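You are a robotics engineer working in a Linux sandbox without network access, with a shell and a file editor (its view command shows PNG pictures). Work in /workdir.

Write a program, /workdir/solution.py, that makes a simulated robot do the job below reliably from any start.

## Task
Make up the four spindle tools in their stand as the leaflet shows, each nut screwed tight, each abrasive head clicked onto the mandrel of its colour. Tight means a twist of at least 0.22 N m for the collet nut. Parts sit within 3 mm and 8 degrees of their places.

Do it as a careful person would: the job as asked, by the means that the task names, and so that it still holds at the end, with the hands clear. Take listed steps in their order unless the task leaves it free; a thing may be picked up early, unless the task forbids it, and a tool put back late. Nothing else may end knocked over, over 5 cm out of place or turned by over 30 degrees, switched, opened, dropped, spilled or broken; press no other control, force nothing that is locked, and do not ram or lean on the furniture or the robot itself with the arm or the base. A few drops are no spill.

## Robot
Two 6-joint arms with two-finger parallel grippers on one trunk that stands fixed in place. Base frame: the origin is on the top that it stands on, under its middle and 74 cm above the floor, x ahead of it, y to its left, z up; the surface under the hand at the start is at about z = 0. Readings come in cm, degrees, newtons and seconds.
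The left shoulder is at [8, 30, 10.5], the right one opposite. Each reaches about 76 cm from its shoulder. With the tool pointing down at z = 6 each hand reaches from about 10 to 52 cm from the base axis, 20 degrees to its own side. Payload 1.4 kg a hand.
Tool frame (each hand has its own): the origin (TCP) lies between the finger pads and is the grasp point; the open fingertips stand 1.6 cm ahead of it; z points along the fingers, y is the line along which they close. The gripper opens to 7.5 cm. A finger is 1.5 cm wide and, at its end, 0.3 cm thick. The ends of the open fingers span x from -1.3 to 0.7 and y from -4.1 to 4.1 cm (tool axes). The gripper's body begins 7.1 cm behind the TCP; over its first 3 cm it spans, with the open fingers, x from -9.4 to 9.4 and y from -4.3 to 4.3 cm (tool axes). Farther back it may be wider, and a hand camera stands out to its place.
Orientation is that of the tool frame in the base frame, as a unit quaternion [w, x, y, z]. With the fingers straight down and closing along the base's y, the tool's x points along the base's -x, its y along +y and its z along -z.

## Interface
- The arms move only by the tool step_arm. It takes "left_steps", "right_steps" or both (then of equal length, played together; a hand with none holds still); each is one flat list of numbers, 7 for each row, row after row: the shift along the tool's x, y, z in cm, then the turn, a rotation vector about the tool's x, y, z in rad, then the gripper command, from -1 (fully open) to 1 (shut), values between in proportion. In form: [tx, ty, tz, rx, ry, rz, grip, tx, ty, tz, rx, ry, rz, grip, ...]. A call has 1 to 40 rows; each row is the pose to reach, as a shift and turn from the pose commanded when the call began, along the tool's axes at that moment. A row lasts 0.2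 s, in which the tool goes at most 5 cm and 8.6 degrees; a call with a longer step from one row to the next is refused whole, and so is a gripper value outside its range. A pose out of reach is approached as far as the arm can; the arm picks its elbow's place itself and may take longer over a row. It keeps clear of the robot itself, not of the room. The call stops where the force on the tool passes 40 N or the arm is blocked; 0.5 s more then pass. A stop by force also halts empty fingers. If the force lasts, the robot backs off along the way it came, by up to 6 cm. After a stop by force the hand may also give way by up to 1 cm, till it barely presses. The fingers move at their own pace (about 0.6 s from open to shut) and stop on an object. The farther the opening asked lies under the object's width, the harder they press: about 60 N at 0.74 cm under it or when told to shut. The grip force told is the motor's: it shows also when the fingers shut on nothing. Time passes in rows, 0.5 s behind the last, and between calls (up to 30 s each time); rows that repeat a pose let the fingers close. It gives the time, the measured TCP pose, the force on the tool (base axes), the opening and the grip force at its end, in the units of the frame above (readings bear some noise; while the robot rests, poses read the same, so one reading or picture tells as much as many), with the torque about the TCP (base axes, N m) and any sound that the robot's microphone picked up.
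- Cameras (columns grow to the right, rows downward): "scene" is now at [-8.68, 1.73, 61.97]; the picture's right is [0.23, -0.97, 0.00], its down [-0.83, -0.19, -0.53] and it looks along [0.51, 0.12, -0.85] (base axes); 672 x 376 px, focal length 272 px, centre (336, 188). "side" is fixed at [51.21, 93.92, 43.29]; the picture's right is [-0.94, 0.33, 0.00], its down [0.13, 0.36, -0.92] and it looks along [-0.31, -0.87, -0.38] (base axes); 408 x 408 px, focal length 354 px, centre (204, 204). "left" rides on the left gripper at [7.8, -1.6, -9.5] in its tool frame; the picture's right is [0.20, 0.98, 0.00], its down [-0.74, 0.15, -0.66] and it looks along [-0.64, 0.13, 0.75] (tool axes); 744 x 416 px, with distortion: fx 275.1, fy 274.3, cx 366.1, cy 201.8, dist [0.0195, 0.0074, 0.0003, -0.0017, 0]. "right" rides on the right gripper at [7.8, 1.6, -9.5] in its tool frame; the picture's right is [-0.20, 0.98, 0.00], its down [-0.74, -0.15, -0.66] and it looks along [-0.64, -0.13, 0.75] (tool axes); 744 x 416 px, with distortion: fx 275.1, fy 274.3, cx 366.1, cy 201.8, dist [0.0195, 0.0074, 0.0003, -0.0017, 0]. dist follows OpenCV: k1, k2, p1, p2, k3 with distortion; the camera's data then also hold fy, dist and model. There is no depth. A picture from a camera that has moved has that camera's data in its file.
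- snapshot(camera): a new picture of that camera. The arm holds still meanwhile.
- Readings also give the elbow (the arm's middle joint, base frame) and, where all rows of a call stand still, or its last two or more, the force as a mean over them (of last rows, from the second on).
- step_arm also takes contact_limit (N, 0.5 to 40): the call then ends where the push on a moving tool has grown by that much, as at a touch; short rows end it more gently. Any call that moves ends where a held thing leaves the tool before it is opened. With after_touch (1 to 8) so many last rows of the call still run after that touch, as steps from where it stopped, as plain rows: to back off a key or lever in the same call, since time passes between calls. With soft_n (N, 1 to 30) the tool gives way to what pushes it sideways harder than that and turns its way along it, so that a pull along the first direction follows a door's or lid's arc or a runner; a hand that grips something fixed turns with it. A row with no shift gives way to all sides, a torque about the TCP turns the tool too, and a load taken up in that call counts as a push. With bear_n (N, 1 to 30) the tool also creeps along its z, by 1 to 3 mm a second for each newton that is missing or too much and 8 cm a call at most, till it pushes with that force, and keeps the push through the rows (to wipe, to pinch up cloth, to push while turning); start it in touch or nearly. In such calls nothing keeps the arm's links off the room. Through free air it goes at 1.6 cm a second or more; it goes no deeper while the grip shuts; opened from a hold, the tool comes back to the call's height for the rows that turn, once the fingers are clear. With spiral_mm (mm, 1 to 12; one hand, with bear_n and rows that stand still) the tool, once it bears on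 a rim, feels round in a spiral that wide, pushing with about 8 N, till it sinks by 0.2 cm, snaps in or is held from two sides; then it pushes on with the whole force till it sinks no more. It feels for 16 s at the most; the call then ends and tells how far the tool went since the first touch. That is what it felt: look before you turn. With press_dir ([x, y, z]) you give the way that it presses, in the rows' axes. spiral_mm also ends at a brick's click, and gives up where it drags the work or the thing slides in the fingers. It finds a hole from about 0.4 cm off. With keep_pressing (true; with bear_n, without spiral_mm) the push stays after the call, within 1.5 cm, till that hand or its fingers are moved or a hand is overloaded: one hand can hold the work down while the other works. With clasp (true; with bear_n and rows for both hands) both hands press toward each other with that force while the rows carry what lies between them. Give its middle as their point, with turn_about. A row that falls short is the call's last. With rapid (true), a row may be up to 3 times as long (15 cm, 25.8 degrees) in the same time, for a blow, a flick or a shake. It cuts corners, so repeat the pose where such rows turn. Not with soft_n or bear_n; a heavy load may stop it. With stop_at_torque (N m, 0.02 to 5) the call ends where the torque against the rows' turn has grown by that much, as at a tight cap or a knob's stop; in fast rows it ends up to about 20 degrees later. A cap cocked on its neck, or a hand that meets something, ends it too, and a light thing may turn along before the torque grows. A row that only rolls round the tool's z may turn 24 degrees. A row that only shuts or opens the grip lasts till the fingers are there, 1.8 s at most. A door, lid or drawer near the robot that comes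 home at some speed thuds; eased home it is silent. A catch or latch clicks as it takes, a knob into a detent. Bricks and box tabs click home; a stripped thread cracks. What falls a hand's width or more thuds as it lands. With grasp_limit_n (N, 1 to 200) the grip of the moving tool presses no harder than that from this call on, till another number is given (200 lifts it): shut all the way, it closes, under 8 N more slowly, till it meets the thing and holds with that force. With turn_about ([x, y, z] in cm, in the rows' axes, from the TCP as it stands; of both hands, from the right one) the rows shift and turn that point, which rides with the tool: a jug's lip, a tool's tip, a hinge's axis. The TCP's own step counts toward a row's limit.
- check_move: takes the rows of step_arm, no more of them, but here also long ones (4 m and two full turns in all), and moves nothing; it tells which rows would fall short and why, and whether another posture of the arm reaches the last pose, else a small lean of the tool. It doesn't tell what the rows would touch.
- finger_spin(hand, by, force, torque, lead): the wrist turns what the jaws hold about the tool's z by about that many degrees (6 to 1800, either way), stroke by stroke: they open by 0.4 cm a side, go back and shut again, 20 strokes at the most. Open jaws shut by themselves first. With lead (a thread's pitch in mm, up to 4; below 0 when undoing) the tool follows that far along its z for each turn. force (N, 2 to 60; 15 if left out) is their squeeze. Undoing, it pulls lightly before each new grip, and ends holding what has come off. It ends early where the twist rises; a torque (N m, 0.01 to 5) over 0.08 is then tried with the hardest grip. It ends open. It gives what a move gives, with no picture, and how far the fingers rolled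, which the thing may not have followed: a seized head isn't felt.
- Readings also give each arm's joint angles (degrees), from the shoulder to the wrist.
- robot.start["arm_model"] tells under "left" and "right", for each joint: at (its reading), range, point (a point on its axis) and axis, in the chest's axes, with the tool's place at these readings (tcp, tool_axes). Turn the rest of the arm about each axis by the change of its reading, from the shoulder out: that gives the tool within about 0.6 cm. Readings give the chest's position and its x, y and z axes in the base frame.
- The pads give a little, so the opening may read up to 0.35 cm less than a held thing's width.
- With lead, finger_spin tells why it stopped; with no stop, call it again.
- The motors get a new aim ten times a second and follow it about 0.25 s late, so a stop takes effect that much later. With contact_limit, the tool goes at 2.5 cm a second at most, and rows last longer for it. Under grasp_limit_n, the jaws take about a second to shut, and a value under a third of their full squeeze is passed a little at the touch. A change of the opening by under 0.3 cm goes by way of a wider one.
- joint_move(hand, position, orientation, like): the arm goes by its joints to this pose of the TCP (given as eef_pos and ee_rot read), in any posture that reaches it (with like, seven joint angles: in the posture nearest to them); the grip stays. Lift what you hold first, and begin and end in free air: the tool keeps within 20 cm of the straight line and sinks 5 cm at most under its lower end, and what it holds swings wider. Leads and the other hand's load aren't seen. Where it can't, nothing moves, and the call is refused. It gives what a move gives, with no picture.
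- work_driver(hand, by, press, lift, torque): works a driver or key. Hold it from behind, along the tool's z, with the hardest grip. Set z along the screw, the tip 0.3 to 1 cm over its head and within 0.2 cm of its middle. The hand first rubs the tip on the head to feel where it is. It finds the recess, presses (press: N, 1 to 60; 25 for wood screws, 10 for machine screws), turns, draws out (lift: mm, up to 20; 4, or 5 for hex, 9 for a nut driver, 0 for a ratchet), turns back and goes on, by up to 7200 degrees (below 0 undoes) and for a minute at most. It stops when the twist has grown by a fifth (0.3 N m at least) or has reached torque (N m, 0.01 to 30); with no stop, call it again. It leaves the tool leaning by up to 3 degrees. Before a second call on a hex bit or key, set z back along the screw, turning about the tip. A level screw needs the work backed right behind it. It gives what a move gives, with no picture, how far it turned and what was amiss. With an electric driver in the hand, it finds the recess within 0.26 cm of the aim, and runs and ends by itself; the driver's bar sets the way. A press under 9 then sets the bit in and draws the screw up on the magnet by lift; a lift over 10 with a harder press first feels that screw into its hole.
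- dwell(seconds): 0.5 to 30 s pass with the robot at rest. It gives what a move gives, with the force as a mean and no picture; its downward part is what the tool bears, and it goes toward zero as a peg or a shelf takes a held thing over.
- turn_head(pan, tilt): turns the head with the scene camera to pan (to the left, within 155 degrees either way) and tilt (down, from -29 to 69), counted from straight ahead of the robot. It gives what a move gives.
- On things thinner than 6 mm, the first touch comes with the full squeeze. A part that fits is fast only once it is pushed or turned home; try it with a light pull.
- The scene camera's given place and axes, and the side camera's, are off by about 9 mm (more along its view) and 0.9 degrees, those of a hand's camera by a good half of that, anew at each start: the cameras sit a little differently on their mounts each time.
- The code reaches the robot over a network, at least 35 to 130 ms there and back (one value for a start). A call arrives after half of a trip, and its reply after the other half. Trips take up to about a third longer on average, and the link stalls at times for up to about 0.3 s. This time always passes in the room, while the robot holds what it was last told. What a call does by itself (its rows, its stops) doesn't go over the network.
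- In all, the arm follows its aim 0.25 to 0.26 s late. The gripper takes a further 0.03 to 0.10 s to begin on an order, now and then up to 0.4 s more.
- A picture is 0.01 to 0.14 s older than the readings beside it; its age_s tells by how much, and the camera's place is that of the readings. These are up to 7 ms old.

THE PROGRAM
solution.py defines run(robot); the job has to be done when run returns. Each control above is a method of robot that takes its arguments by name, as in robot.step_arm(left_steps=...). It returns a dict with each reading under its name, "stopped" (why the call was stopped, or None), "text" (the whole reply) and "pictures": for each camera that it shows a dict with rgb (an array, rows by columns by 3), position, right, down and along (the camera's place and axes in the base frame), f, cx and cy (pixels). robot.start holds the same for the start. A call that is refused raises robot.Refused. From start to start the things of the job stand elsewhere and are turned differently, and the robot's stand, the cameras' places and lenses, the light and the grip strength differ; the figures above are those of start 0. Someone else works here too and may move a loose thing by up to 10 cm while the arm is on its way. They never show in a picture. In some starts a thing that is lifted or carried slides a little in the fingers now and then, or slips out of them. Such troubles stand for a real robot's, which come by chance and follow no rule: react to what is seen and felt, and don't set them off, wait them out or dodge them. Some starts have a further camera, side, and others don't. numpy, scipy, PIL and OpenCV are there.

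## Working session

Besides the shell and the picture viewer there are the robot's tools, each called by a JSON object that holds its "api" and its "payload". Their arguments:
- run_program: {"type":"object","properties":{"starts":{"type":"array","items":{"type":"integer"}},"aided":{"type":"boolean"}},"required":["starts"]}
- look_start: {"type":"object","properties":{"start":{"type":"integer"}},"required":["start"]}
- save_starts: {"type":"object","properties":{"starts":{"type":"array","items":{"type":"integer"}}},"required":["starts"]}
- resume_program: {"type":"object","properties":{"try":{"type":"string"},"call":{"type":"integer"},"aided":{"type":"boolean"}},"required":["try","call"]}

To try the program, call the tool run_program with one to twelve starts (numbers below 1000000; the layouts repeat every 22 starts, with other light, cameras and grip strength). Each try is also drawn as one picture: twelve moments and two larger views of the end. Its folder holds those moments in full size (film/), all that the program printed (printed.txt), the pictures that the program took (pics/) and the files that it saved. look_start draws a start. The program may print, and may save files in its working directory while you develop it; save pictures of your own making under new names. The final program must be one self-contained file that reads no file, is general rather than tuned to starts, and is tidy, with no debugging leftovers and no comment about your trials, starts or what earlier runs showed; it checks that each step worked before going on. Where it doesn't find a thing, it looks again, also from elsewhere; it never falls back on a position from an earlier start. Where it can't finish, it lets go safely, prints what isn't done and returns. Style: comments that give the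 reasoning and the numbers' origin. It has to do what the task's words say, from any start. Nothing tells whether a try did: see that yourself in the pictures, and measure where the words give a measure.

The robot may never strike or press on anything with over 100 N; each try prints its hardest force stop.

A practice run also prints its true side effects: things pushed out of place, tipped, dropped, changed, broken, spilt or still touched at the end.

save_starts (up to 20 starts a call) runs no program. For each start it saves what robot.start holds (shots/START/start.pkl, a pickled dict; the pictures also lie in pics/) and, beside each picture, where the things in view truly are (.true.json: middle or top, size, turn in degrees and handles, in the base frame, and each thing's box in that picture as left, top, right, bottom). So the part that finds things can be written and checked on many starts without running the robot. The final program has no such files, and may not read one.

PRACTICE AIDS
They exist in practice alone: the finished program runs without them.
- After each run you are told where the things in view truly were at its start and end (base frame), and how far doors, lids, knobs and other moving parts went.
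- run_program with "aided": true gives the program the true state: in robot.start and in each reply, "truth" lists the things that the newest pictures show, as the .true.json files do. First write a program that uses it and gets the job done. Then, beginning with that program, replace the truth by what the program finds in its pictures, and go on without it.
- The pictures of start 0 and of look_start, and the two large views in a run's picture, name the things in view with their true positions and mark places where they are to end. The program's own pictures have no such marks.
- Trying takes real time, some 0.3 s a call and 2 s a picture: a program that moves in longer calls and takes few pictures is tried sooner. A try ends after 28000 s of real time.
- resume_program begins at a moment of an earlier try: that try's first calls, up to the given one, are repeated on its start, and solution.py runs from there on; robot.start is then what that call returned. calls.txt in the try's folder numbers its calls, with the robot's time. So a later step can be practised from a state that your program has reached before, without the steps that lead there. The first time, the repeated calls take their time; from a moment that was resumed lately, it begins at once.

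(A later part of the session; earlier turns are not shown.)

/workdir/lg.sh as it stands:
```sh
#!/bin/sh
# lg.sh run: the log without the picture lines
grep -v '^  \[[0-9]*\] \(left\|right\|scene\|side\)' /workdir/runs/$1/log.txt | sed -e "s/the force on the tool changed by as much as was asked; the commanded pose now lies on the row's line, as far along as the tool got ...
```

```bash
cd /workdir && ./lg.sh 019_start6 330
```

```text
[291] more tool (32.79,6.22,11.99) t157.8 y140.7 w4.05 g59.4 F[0.7, -1.2, 0.3] T[0.13, 0.11, 0.2] load (32.99,6.05,10.20) t0.1 y-94.1
[292] more tool (32.81,6.25,12.00) t157.8 y138.7 w4.05 g59.4 F[3.5, -4.7, 1.4] T[0.1, 0.15, 0.34] load (33.00,6.07,10.21) t0.1 y-96.0
[293] more tool (32.86,6.23,12.00) t157.9 y136.0 w4.05 g59.2 F[-4.9, 2.4, 0.5] T[-0.12, -0.06, 0.4] load (33.04,6.05,10.20) t0.2 y-98.8
[294] more tool (32.88,6.26,12.01) t157.8 y133.4 w4.05 g59.6 F[-0.5, -2.1, -0.3] T[0.04, 0.0, 0.51] load (33.05,6.07,10.22) t0.2 y-101.4
nut (33.04,6.03,10.17) t0.2 y-101.4 (33.05,6.09,7.64) t0.5 y39.2
CHECKPOINT tight call 297 t=564 cpu=1
LEG flap wheel right (44.87,-7.43,3.28) t146.0 y-132.3 -> (32.70,5.62,18.05) t146.0 y-130.0 1.2697803847463214 True
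moved (45.24,-7.04,-0.03) t0.1 y-72.4 (45.27,-7.08,-0.03) t0.1 y-72.4
[301] near tool (44.97,-7.42,4.40) t145.7 y-132.5 w5.8 g0.1 F[-0.1, 0.0, 3.1] T[-0.06, 0.03, 0.0] 
(45.27,-7.07,-0.03) t0.2 y-72.4
[305] at after 3 tool (44.92,-7.45,3.23) t146.0 y-132.0 w5.8 g0.1 F[-4.5, -2.3, 0.1] T[0.04, 0.03, -0.04] 
want (44.91,-7.46,3.28) t145.8 y-132.3
[306] shut tool (44.96,-7.45,3.26) t146.0 y-132.1 w4.22 g59.6 F[-0.1, -0.9, -0.5] T[0.04, -0.02, -0.01] load (45.30,-7.09,-0.03) t0.3 y-72.4
in hand (1.43,0.00,3.01) t146.1 y-64.3
[307] lifted tool (44.91,-7.42,6.16) t146.1 y-132.1 w4.22 g60.0 F[-0.7, -1.0, -3.3] T[-0.02, -0.06, -0.03] load (45.24,-7.07,2.87) t0.2 y-72.3
in hand (1.41,-0.01,3.06) t144.1 y-64.7
[309] over tool (32.61,5.45,21.35) t145.6 y-129.7 w4.22 g59.9 F[-5.3, -7.4, -6.1] T[0.08, -0.06, 0.01] load (32.99,5.88,18.03) t1.5 y-70.0
in hand (1.41,-0.01,3.06) t144.1 y-64.7
watch True
in hand (1.42,-0.01,3.05) t144.1 y-64.7 world (32.82,6.01,18.16) t1.4 y-69.6
[315] h16.338707268990134 tool (32.66,5.56,19.63) t144.2 y-129.6 w4.22 g59.8 F[-1.6, -0.1, -2.4] T[0.0, 0.03, -0.06] load (33.06,6.06,16.33) t0.3 y-69.7
in hand (1.42,-0.00,3.05) t144.0 y-64.6 world (33.02,6.06,16.27) t0.4 y-69.8
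pin (33.05,6.01,0.00) t0.0 y0.0
  [318] step_arm {'contact_limit': 9} stopped in row 3 (right hand): TOUCH ["stopped in row 3 (right hand): TOUCH"]
[318] down tool (32.57,5.54,19.41) t144.3 y-129.5 w4.22 g60.0 F[4.5, 6.4, 4.0] T[-0.04, 0.08, 0.02] load (32.97,6.03,16.11) t0.4 y-69.8
in hand (1.42,-0.00,3.05) t144.1 y-64.5 world (33.00,6.01,16.10) t0.4 y-69.9
CHECKPOINT touch call 320 t=599 cpu=4
[321] push tool (32.63,5.53,19.36) t144.3 y-129.6 w4.22 g59.5 F[1.8, 2.8, 2.1] T[-0.03, 0.03, 0.01] load (33.03,6.02,16.06) t0.4 y-69.9
[322] push tool (32.61,5.46,19.19) t144.5 y-129.6 w4.22 g59.8 F[2.0, 2.1, 0.5] T[-0.06, 0.02, 0.0] load (33.01,5.94,15.88) t0.5 y-69.9
[323] push tool (32.61,5.48,19.08) t144.5 y-129.6 w4.22 g59.1 F[3.2, 3.5, 2.0] T[-0.07, 0.04, 0.01] load (33.01,5.96,15.77) t0.5 y-69.9
[324] push tool (32.66,5.50,18.98) t144.4 y-129.6 w4.22 g59.6 F[2.4, 3.3, 3.1] T[-0.07, 0.06, 0.02] load (33.06,5.98,15.67) t0.5 y-69.9
[325] push tool (32.64,5.50,18.92) t144.3 y-129.6 w4.22 g59.9 F[3.3, 4.7, 2.9] T[-0.05, 0.07, -0.01] load (33.04,5.99,15.62) t0.4 y-69.9
[326] push tool (32.63,5.52,18.83) t144.2 y-129.6 w4.22 g60.4 F[2.8, 4.0, 4.1] T[-0.08, 0.06, 0.03] load (33.04,6.01,15.53) t0.4 y-69.9
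[327] push tool (32.62,5.53,18.78) t144.1 y-129.6 w4.22 g59.7 F[3.8, 4.3, 3.9] T[-0.09, 0.06, 0.01] load (33.03,6.02,15.48) t0.3 y-69.9
[328] push tool (32.63,5.48,18.67) t144.1 y-129.6 w4.22 g59.4 F[3.1, 3.9, 4.7] T[-0.11, 0.07, 0.0] load (33.04,5.97,15.37) t0.3 y-69.9
[329] push tool (32.63,5.49,18.63) t144.0 y-129.6 w4.22 g60.2 F[2.4, 4.1, 6.5] T[-0.1, 0.07, -0.06] load (33.05,5.99,15.33) t0.3 y-69.9
[330] push tool (32.67,5.50,18.60) t144.0 y-129.7 w4.22 g60.5 F[2.1, 4.0, 5.7] T[-0.08, 0.06, -0.03] load (33.09,6.00,15.30) t0.3 y-70.0
[331] push tool (32.64,5.53,18.52) t143.9 y-129.6 w4.22 g59.9 F[-3.7, -4.7, -2.1] T[0.07, 0.02, -0.01] load (33.06,6.03,15.22) t0.3 y-69.9
[332] push tool (32.64,5.53,18.51) t143.9 y-129.6 w4.22 g60.4 F[-0.7, -0.4, 2.3] T[-0.06, 0.12, -0.01] load (33.06,6.03,15.21) t0.3 y-69.9
in hand (1.42,-0.00,3.05) t144.1 y-64.5 world (33.08,6.06,15.31) t0.5 y-69.9
[335] pull tool (32.66,5.54,18.61) t143.7 y-129.6 w4.22 g59.2 F[-3.5, -3.6, -1.1] T[0.11, 0.04, 0.02] load (33.09,6.06,15.32) t0.5 y-69.9
[336] pull tool (32.63,5.50,18.73) t143.9 y-129.6 w4.22 g60.6 F[-4.1, -4.3, -3.9] T[0.11, 0.0, -0.01] load (33.04,6.01,15.43) t0.4 y-69.9
[337] pull tool (32.61,5.48,18.94) t143.9 y-129.6 w4.22 g60.0 F[-3.5, -3.8, -4.6] T[0.13, 0.02, 0.02] load (33.03,5.99,15.64) t0.4 y-69.9
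[338] pull tool (32.61,5.47,19.14) t143.9 y-129.6 w4.22 g60.1 F[-2.2, -4.7, -4.3] T[0.1, 0.03, 0.0] load (33.03,5.97,15.84) t0.4 y-70.0
[339] pull tool (32.63,5.44,19.36) t143.9 y-129.7 w4.22 g59.8 F[-3.5, -3.6, -4.3] T[0.08, 0.0, 0.03] load (33.05,5.94,16.06) t0.4 y-70.0
[340] pull tool (32.63,5.43,19.50) t143.9 y-129.7 w4.22 g59.7 F[-3.9, -4.5, -4.8] T[0.07, 0.0, 0.04] load (33.05,5.93,16.20) t0.4 y-70.0
in hand (1.42,-0.00,3.05) t144.1 y-64.4 world (33.02,5.93,16.18) t0.4 y-70.0
CHECKPOINT end call 342 t=622 cpu=5
```

```bash
cd /workdir; ls; wc -l src/*.py exp/*.py dev.py; cat build.sh lg.sh
```

```text
build.sh
data.py
dbg.py
dev.py
eng.py
exp
fing.py
kfit.py
kin.py
lg.sh
lib.py
meas.py
mk.sh
mod.py
mont.py
ortho.py
pics
rob.py
runs
sfm.py
sfm2.py
shots
solution.py
src
start0
sub.py
tmp
up.py
   160 src/a_geometry.py
   224 src/b_models.py
   156 src/c_pictures.py
   286 src/d_world.py
   174 src/e_search.py
   193 src/f_planning.py
   100 src/g_motion.py
   111 src/h_survey.py
   127 src/i_handling.py
     2 src/z_run.py
    32 exp/common.py
    14 exp/e1.py
    36 exp/e2.py
    35 exp/e3.py
    23 exp/e4.py
    26 exp/f1.py
    22 exp/g1.py
    45 exp/m1.py
    22 exp/m2.py
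    17 exp/m3.py
    23 exp/m4.py
    20 exp/m5.py
    27 exp/m6.py
     6 exp/s1.py
    54 dev.py
  1935 total
#!/bin/sh
# build.sh [extra files]: lib.py = all of src; solution.py = lib + extras
cd /workdir; cat src/*.py > lib.py; cat lib.py "$@" > solution.py
#!/bin/sh
# lg.sh run: the log without the picture lines
grep -v '^  \[[0-9]*\] \(left\|right\|scene\|side\)' /workdir/runs/$1/log.txt | sed -e "s/the force on the tool changed by as much as was asked; the commanded pose now lies on the row's line, as far along as the tool got/TOUCH/g" | cut -c1-${2:-260}
```

```bash
cd /workdir; cat src/a_geometry.py src/b_models.py
```

```text
import copy
import itertools
from types import SimpleNamespace

import cv2
import numpy as np
from scipy.spatial import ConvexHull
from scipy.spatial.transform import Rotation

# ---------------------------------------------------------------------------------------------
# Geometry. Lengths are in cm, angles in rad, poses are 4 x 4 matrices (or stacks of them).
# ---------------------------------------------------------------------------------------------

DEG = np.pi / 180
X, Y, Z = 0, 1, 2
UP = np.array([0., 0., 1.])


def norm(v):
    return np.linalg.norm(v, axis=-1)


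def unit(v):
    return v / (norm(v)[..., None] + 1e-12)


def shift(v):
    v = np.asarray(v, float)
    pose = np.tile(np.eye(4), v.shape[:-1] + (1, 1))
    pose[..., :3, 3] = v
    return pose


def turn(axis, angle):
    angle = np.asarray(angle, float)
    pose = np.tile(np.eye(4), angle.shape + (1, 1))
    i, j = (axis + 1) % 3, (axis + 2) % 3
    pose[..., i, i] = pose[..., j, j] = np.cos(angle)
    pose[..., j, i] = np.sin(angle)
    pose[..., i, j] = -np.sin(angle)
    return pose


def as_pose(step):
    """The pose for a shift and a rotation vector, six numbers."""
    step = np.asarray(step, float)
    pose = shift(step[..., :3])
    pose[..., :3, :3] = Rotation.from_rotvec(step[..., 3:]).as_matrix()
    return pose


def as_step(pose):
    return np.concatenate([place(pose), Rotation.from_matrix(pose[..., :3, :3]).as_rotvec()], -1)


def place(pose):
    return pose[..., :3, 3]


def axis_of(pose, axis=Z):
    return pose[..., :3, axis]


def inverse(pose):
    return np.linalg.inv(pose)


def carry(pose, points):
    return points @ np.swapaxes(pose[..., :3, :3], -1, -2) + place(pose)[..., None, :]


def nudged(pose, step):
    """The pose shifted, and turned about its own origin, along the axes that it is given in."""
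    out = as_pose(step) @ shift(-place(pose)) @ pose
    out[..., :3, 3] += place(pose)
    return out


def tilt_of(pose):
    return np.arccos(np.clip(pose[..., Z, Z], -1, 1))


def heading_of(pose):
    return np.arctan2(pose[..., Y, X], pose[..., X, X])


def twists(origin, axes=np.eye(3)):
    """How unit shifts along, and turns about, three axes at an origin move space (6 x 6)."""
    return np.block([[axes, np.cross(origin, axes.T).T], [np.zeros((3, 3)), axes]])


def grid(*ranges):
    return [a.ravel() for a in np.meshgrid(*ranges, indexing='ij')]


# ---------------------------------------------------------------------------------------------
# The arm. Link lengths and joint ranges are those of robot.start["arm_model"], with the zeros
# and signs of the joints chosen so that one chain serves both arms.
# ---------------------------------------------------------------------------------------------

BASES = {'left': (6., 30., 0.), 'right': (6., -30., 0.)}
UPPER_ARM, FOREARM, FOREARM_RISE, WRIST = 26.4, 24.5, 6., 7.4
LINKS = shift([(0, 0, 0), (2, 0, 10.5), (0, 0, UPPER_ARM), (FOREARM, 0, FOREARM_RISE),
               (0, 0, -WRIST), (0, 0, 0)])
JOINT_AXES = (Z, Y, Y, Y, X, Z)
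JOINT_LOW = np.array([-148, -88, -88, -178, -88, -118]) * DEG
JOINT_HIGH = np.array([148, 118, 85, -2, 88, 118]) * DEG
DOWN = turn(Y, np.pi)                       # a tool that points straight down
WRIST_TO_TOOL = DOWN @ shift((4.4, 0, 16.63))


def chain(joints):
    """The frames of the six joints and of the tool, from the arm's own base."""
    frames, frame = [], np.eye(4)
    for k, axis in enumerate(JOINT_AXES):
        frame = frame @ LINKS[k] @ turn(axis, joints[..., k])
        frames.append(frame)
    return np.stack(frames + [frame @ WRIST_TO_TOOL], -3)


def solve_chain(tool):
    """The joints for a tool pose, elbow up; NaN where the wrist is out of reach."""
    wrist = tool @ inverse(WRIST_TO_TOOL)
    x, y, z = np.moveaxis(place(wrist), -1, 0)
    swing = np.arctan2(y, x)
    m = turn(Z, -swing) @ wrist
    pitch = np.arctan2(m[..., X, Z], m[..., Z, Z])
    out = np.hypot(x, y) - LINKS[1, X, 3] + WRIST * np.sin(pitch)
    up = z - LINKS[1, Z, 3] + WRIST * np.cos(pitch)
    span = np.hypot(out, up)
    cosine = (span**2 + UPPER_ARM**2 - FOREARM**2 - FOREARM_RISE**2) / (2 * span * UPPER_ARM)
    shoulder = np.arctan2(out, up) - np.arccos(np.where(abs(cosine) < 1, cosine, np.nan))
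    fore = np.arctan2(out - UPPER_ARM * np.sin(shoulder), up - UPPER_ARM * np.cos(shoulder))
    fore = (fore - np.arctan2(FOREARM, FOREARM_RISE) + np.pi) % (2 * np.pi) - np.pi
    return np.stack([swing, shoulder, fore - shoulder, pitch - fore,
                     -np.arcsin(np.clip(m[..., Y, Z], -1, 1)),
                     np.arctan2(m[..., Y, X], m[..., Y, Y])], -1)


def joint_room(joints):
    """How far the tightest joint is from its stop; negative out of reach."""
    return np.nan_to_num(np.minimum(joints - JOINT_LOW, JOINT_HIGH - joints).min(-1), nan=-1)


def joint_twists(frames):
    """How a unit turn of each joint moves space, one joint a row."""
    axes = np.stack([axis_of(frames[..., k, :, :], a) for k, a in enumerate(JOINT_AXES)], -2)
    return np.concatenate([np.cross(place(frames)[..., :6, :], axes), axes], -1)


def gravity_torque(frames):
    """The torque on each joint in kg m, from rough masses at the elbow, wrist and hand."""
    moves, torque = joint_twists(frames), 0
    for k, mass, centre in ((2, 1., (0, 0, 0)), (3, 1.2, (0, 0, 0)), (6, 1., (-3.5, 0, -11))):
        point = carry(frames[..., k, :, :], np.array([centre], float))
        rise = (moves[..., :3] + np.cross(moves[..., 3:], point))[..., Z]
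        torque = torque + mass * rise * (np.arange(6) < k) / 100
    return torque


# ---------------------------------------------------------------------------------------------
# Colours. A pixel is divided by the table's colour in the same picture, which takes out the
# light and the camera's cast. Its three features are log brightness, red - green and
# blue - green, the last two compressed so that near-greys stay apart.
# ---------------------------------------------------------------------------------------------

# Mean and spread of the three features, measured on pictures of each material.
COLOURS = {
    'table':  ((0.00, 0.00, 0.00), (0.22, 0.25, 0.30)),
    'blue':   ((-0.70, -2.10, 2.70), (0.30, 0.30, 0.25)),
    'hole':   ((-2.00, -2.00, 2.50), (0.60, 0.80, 0.70)),
    'grey':   ((-0.15, -0.90, 1.90), (0.25, 0.35, 0.25)),
    'rail':   ((-0.95, -0.50, 1.80), (0.25, 0.45, 0.35)),
    'white':  ((0.15, -0.50, 1.30), (0.30, 0.40, 0.45)),
    'paper':  ((0.15, -0.25, 1.15), (0.28, 0.30, 0.35)),
    'wall':   ((0.00, -0.80, 1.65), (0.28, 0.35, 0.35)),
    'red':    ((-0.55, 3.70, 0.00), (0.40, 0.35, 1.00)),
    'azure':  ((-0.45, -2.20, 3.10), (0.45, 0.50, 0.35)),
    'yellow': ((-0.45, 2.30, -3.50), (0.35, 0.40, 0.30)),
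    'shade':  ((-0.50, 0.00, 0.00), (0.40, 0.45, 0.60)),
    'steel':  ((-0.40, -0.40, 1.30), (0.40, 0.55, 0.70)),
    'black':  ((-1.20, -0.20, 1.40), (0.40, 0.60, 0.75)),
    'brass':  ((-0.60, 2.30, -3.00), (0.35, 0.35, 0.35)),
    'brown':  ((-0.95, 2.90, -1.10), (0.45, 0.30, 0.60)),
    'felt':   ((0.10, 0.00, 0.00), (0.22, 0.25, 0.30)),
    'maroon': ((-0.50, 2.70, 1.80), (0.25, 0.25, 0.35)),
    'bore':   ((-1.00, -0.70, 1.80), (0.70, 0.55, 0.50)),
    'finger': ((-1.00, -0.20, 1.30), (0.45, 0.55, 0.70)),
    'robot':  ((0.00, 0.00, 0.00), (9.00, 9.00, 9.00)),     # anything; never used as evidence
}
MATERIAL = SimpleNamespace(**{name: k for k, name in enumerate(COLOURS)})
BINS = 36                                                   # 36 ** 3 cells fit in 16 bits
FEATURE_LOW, FEATURE_HIGH = np.array([-3., -4.3, -4.3]), np.array([1., 4.3, 4.3])


def colour_features(relative):
    light = relative.mean(-1, keepdims=True) + .05
    tint = (relative[..., [0, 2]] - relative[..., [1]]) / light
    return np.concatenate([np.log(light / 1.05), np.arcsinh(tint / .05)], -1)


def colour_cells(relative):
    scaled = (colour_features(relative) - FEATURE_LOW) / (FEATURE_HIGH - FEATURE_LOW)
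    cell = np.clip(scaled * BINS, 0, BINS - 1).astype(np.uint16)
    return (cell[..., 0] * BINS + cell[..., 1]) * BINS + cell[..., 2]


def colour_odds():
    """For each material and colour cell, the log odds against a colour drawn at random."""
    cells = np.stack(grid(*[(np.arange(BINS) + .5) / BINS] * 3), -1)
    features = FEATURE_LOW + cells * (FEATURE_HIGH - FEATURE_LOW)
    odds = np.array([(1 + (((features - mean) / spread) ** 2).sum(1) / 8) ** -5.5
                     for mean, spread in COLOURS.values()])     # Student's t: glints and blur
    return np.log(1 + odds / odds.mean(1, keepdims=True)).astype(np.float32)


ODDS = colour_odds()


# ---------------------------------------------------------------------------------------------
# Shapes, each a union of convex solids. All sizes were measured by fitting these very models
# to close pictures; they are good to about half a millimetre.
# ---------------------------------------------------------------------------------------------

class Solid:
    def __init__(self, points, material):
        self.points, self.material = np.array(points, float), getattr(MATERIAL, material)
        hull = ConvexHull(self.points)
        _, first, face = np.unique(hull.equations.round(4) + 0., axis=0,
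                                   return_index=True, return_inverse=True)
        face = face.ravel()
        self.planes = hull.equations[first]
        self.ball = ball_round(self.points)
        mine, corner = np.nonzero(face[:, None] < face[hull.neighbors])
        ends = hull.simplices[mine[:, None], (corner[:, None] + [1, 2]) % 3]
        self.edges = self.points[ends]
        self.flanks = self.planes[np.c_[face[mine], face[hull.neighbors[mine, corner]]], :3]


class Shape:
    def __init__(self, *solids):
        self.solids = solids
        self.points = np.vstack([s.points for s in solids])
        self.edges = np.vstack([s.edges for s in solids])
        self.flanks = np.vstack([s.flanks for s in solids])
        self.sharp = (self.flanks[:, 0] * self.flanks[:, 1]).sum(1) < np.cos(28 * DEG)
        self.ball = ball_round(self.points)
        self.height, self.radius = self.points[:, Z].max(), norm(self.points[:, :2]).max()
        self.probes = None


def ball_round(points):
    centre = (points.min(0) + points.max(0)) / 2
    return centre, norm(points - centre).max()


def box(xs, ys, zs, material):
    return Solid(list(itertools.product(xs, ys, zs)), material)


def lathe(profile, material, x=0., y=0., sides=24):
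    """A turned solid from (radius, height) pairs; the polygon has the circle's mean radius."""
    angles = np.arange(sides) * 2 * np.pi / sides
    ring = (1 + (np.pi / sides) ** 2 / 3) * np.c_[np.cos(angles), np.sin(angles)]
    return Solid([(x + r * c, y + r * s, z) for r, z in profile for c, s in ring], material)


def spot(radius, z, material, x=0., y=0.):
    """The mouth of a hole, drawn as a thin disc."""
    return lathe([(radius, z - .01), (radius, z + .005)], material, x, y)


STAND_TOP = 6.
STATIONS = (10.8, 3.6, -3.6, -10.8)         # the holes along the stand, from left to right
LABEL_COLOURS = ('white', 'red', 'azure', 'yellow')
RACK_SLOTS, RACK_FLOOR = (6.75, 2.25, -2.25, -6.75), .4
FLANGE_LOW, FLANGE_HIGH, CHUCK_TOP = 4.65, 6.17, 9.6


def stand_shape(labels):
    depth = (-3.18, 3.18)
    solids = [box(depth, (-15, 15), (5.5, STAND_TOP), 'grey'),
              box((-3.18, -2.9), (-15, 15), (2.15, STAND_TOP), 'grey')]
    for side in (-1, 1):
        rail = ((1.98, STAND_TOP), (1.98, 6.4), (2.2, 6.7), (3., 6.7), (3., STAND_TOP))
        solids += [Solid([(side * x, y, z) for x, z in rail for y in (-14.5, 14.5)], 'rail'),
                   box(depth, (side * 14.23, side * 15), (0, STAND_TOP), 'grey'),
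                   box(depth, (side * 14.23, side * 17.2), (0, .4), 'grey')]
        solids += [lathe([(.52, .4), (.52, .75)], 'rail', x, side * 16.2, 8) for x in (-2, 2)]
    for y, colour in zip(STATIONS, labels):
        solids += [spot(1.6, STAND_TOP, 'shade', 0, y),
                   box((-3.19, -3.17), (y - 3.25, y + 3.25), (2.94, 5.1), colour)]
    return Shape(*solids)


def strip_shape(half_width, half_length, pegs):
    return Shape(box((-half_width, half_width), (-half_length, half_length), (0, .78), 'blue'),
                 *[lathe([(.27, .78), (.27, 1.47)], 'steel', 0, y, 8) for y in pegs])


def chuck_shape():
    """The flange is a disc of radius 2.3 with flats 1.9 from the axis, facing along x."""
    arc = np.linspace(-1, 1, 9) * np.arcsin(1.9 / 2.3)
    flange = [(2.3 * np.sin(a), side * 2.3 * np.cos(a), z)
              for side in (-1, 1) for a in arc for z in (FLANGE_LOW, FLANGE_HIGH)]
    return Shape(lathe([(.84, 0), (1.55, FLANGE_LOW)], 'steel'), Solid(flange, 'black'),
                 lathe([(1.6, FLANGE_HIGH), (1.6, CHUCK_TOP)], 'steel'),
                 spot(1.3, CHUCK_TOP, 'bore'))


def mandrel_shape(colour):
    return Shape(lathe([(.49, 0), (.49, 7.2)], colour),
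                 lathe([(.36, 7.2), (.36, 8), (.25, 8.22), (.1, 8.3)], 'steel', sides=12))


def finger_shape(side):
    """A finger in the tool's axes, its pad in the plane y = 0."""
    def section(z, front, back, inner, outer, back_outer):
        return [(front, side * inner, z), (front, side * outer, z),
                (back, side * inner, z), (back, side * back_outer, z)]
    knuckle = section(-.64, .55, -2.51, .02, .65, .33)
    tip = section(1.66, .56, -.44, 0, .31, .31) + section(1.39, .5, -.82, 0, .31, .31)
    root = section(-5.26, .56, -7.02, .43, 2.53, 2.53) + section(-6, .56, -7.5, .43, 2.5, 2.5)
    heel = section(-3.2, -4.8, -5.2, .4, 1.6, 1.6) + section(-5, -5, -9.7, .3, 2.5, 2.6)
    return Shape(Solid(tip + knuckle, 'finger'), Solid(knuckle + root, 'finger'),
                 Solid(heel + section(-6, -5, -9.7, .3, 2.5, 2.6), 'robot'))


SHAPES = {
    'stand': stand_shape(LABEL_COLOURS),
    'leaflet': Shape(Solid([(x, y, z) for y in (-21, 21) for x, z in ((0, 0), (14.85, 25.7), (20, 0))],
                           'paper')),
    'block': Shape(box((-6.5, 6.5), (-6.5, 6.5), (0, 5.17), 'blue'),
                   *[spot(1.65, 5.17, 'hole', x, y) for x in (-3.6, 3.6) for y in (-3.6, 3.6)]),
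    'rack': Shape(box((-1.8, 1.8), (-9, 9), (0, 2.96), 'blue')),
    'long strip': strip_shape(2, 10.5, (-7.8, 0, 7.8)),
    'short strip': strip_shape(1.8, 9, RACK_SLOTS),
    'chuck': chuck_shape(),
    'collet': Shape(lathe([(.91, 0), (1.19, 1.2), (1.19, 3.1), (1.05, 3.3)], 'brass'),
                    spot(.6, 3.3, 'bore')),
    'nut': Shape(lathe([(2.11, 0), (2.11, 1.81), (1.8, 2.3)], 'black'), spot(.58, 2.3, 'bore')),
    'router bit': Shape(lathe([(.49, 0), (.49, 8.8), (.3, 9)], 'steel')),
    'red mandrel': mandrel_shape('red'),
    'blue mandrel': mandrel_shape('azure'),
    'yellow mandrel': mandrel_shape('yellow'),
    'flap wheel': Shape(lathe([(1, 0), (1, 1.48)], 'red'),
                        lathe([(2.18, 1.48), (2.18, 3.75)], 'brown'), spot(.88, 3.8, 'red')),
    'felt bob': Shape(lathe([(1.05, 0), (1.05, 1.38)], 'azure'),
                      lathe([(1.6, 1.38), (1.6, 3.5), (1.15, 4.4), (.5, 5)], 'felt')),
    'disc pad': Shape(lathe([(1, 0), (1, 1.7)], 'yellow'),
                      lathe([(1, 1.7), (2.5, 2.34), (2.5, 2.5)], 'yellow'),
                      lathe([(2.5, 2.5), (2.5, 3)], 'maroon')),
}
LANDMARKS = ('stand', 'block', 'rack', 'long strip', 'short strip')
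FINGERS = {side: finger_shape(side) for side in (-1, 1)}

# The rest of the robot, roughly and a little large: it only hides things. One shape a frame.
LIMBS = {
    0: Shape(lathe([(5, 0), (5, 14)], 'robot', 1, 0, 8)),
    1: Shape(box((-3.6, 3.6), (-4.2, 4.2), (-4, 30), 'robot')),
    2: Shape(box((-3.5, 28), (-4.2, 4.2), (-3, 9.5), 'robot')),
    3: Shape(box((-4, 4), (-4.5, 4.5), (-11, 4), 'robot'), box((3, 9.8), (-4, 4), (-10.6, -2.8), 'robot')),
    6: Shape(box((-9.8, 1.1), (-6.5, 6.5), (-9, -5.4), 'robot'),
             box((-9.6, -.8), (-3.6, 3.6), (-18, -9), 'robot')),
}
STALK = Shape(box((-2, 10), (-3.2, 3.2), (-13, -9), 'robot'))
FOOTINGS = Shape(Solid([(x + dx, dy, z) for x, z in ((0, 0), (-12, 50))       # the head's mast
                        for dx in (-2.5, 2.5) for dy in (-2.3, 2.3)], 'robot'),
                 lathe([(5.8, 0), (5.8, 4), (3.5, 10)], 'robot', sides=12),
                 *[box((x - 4.2, x + 4.2), (y - 10.2, y + 10.2), (0, .6), 'robot')
                   for x, y, _ in BASES.values()])


class Body:
    """A shape at a pose: in the base frame, or in the tool frame of the arm that holds it."""

    def __init__(self, kind, pose, shape=None, holder=None):
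        self.kind, self.pose, self.holder = kind, pose, holder
        self.shape = shape or SHAPES[kind]

    def nudge(self, step):
        self.pose = nudged(self.pose, step)
```

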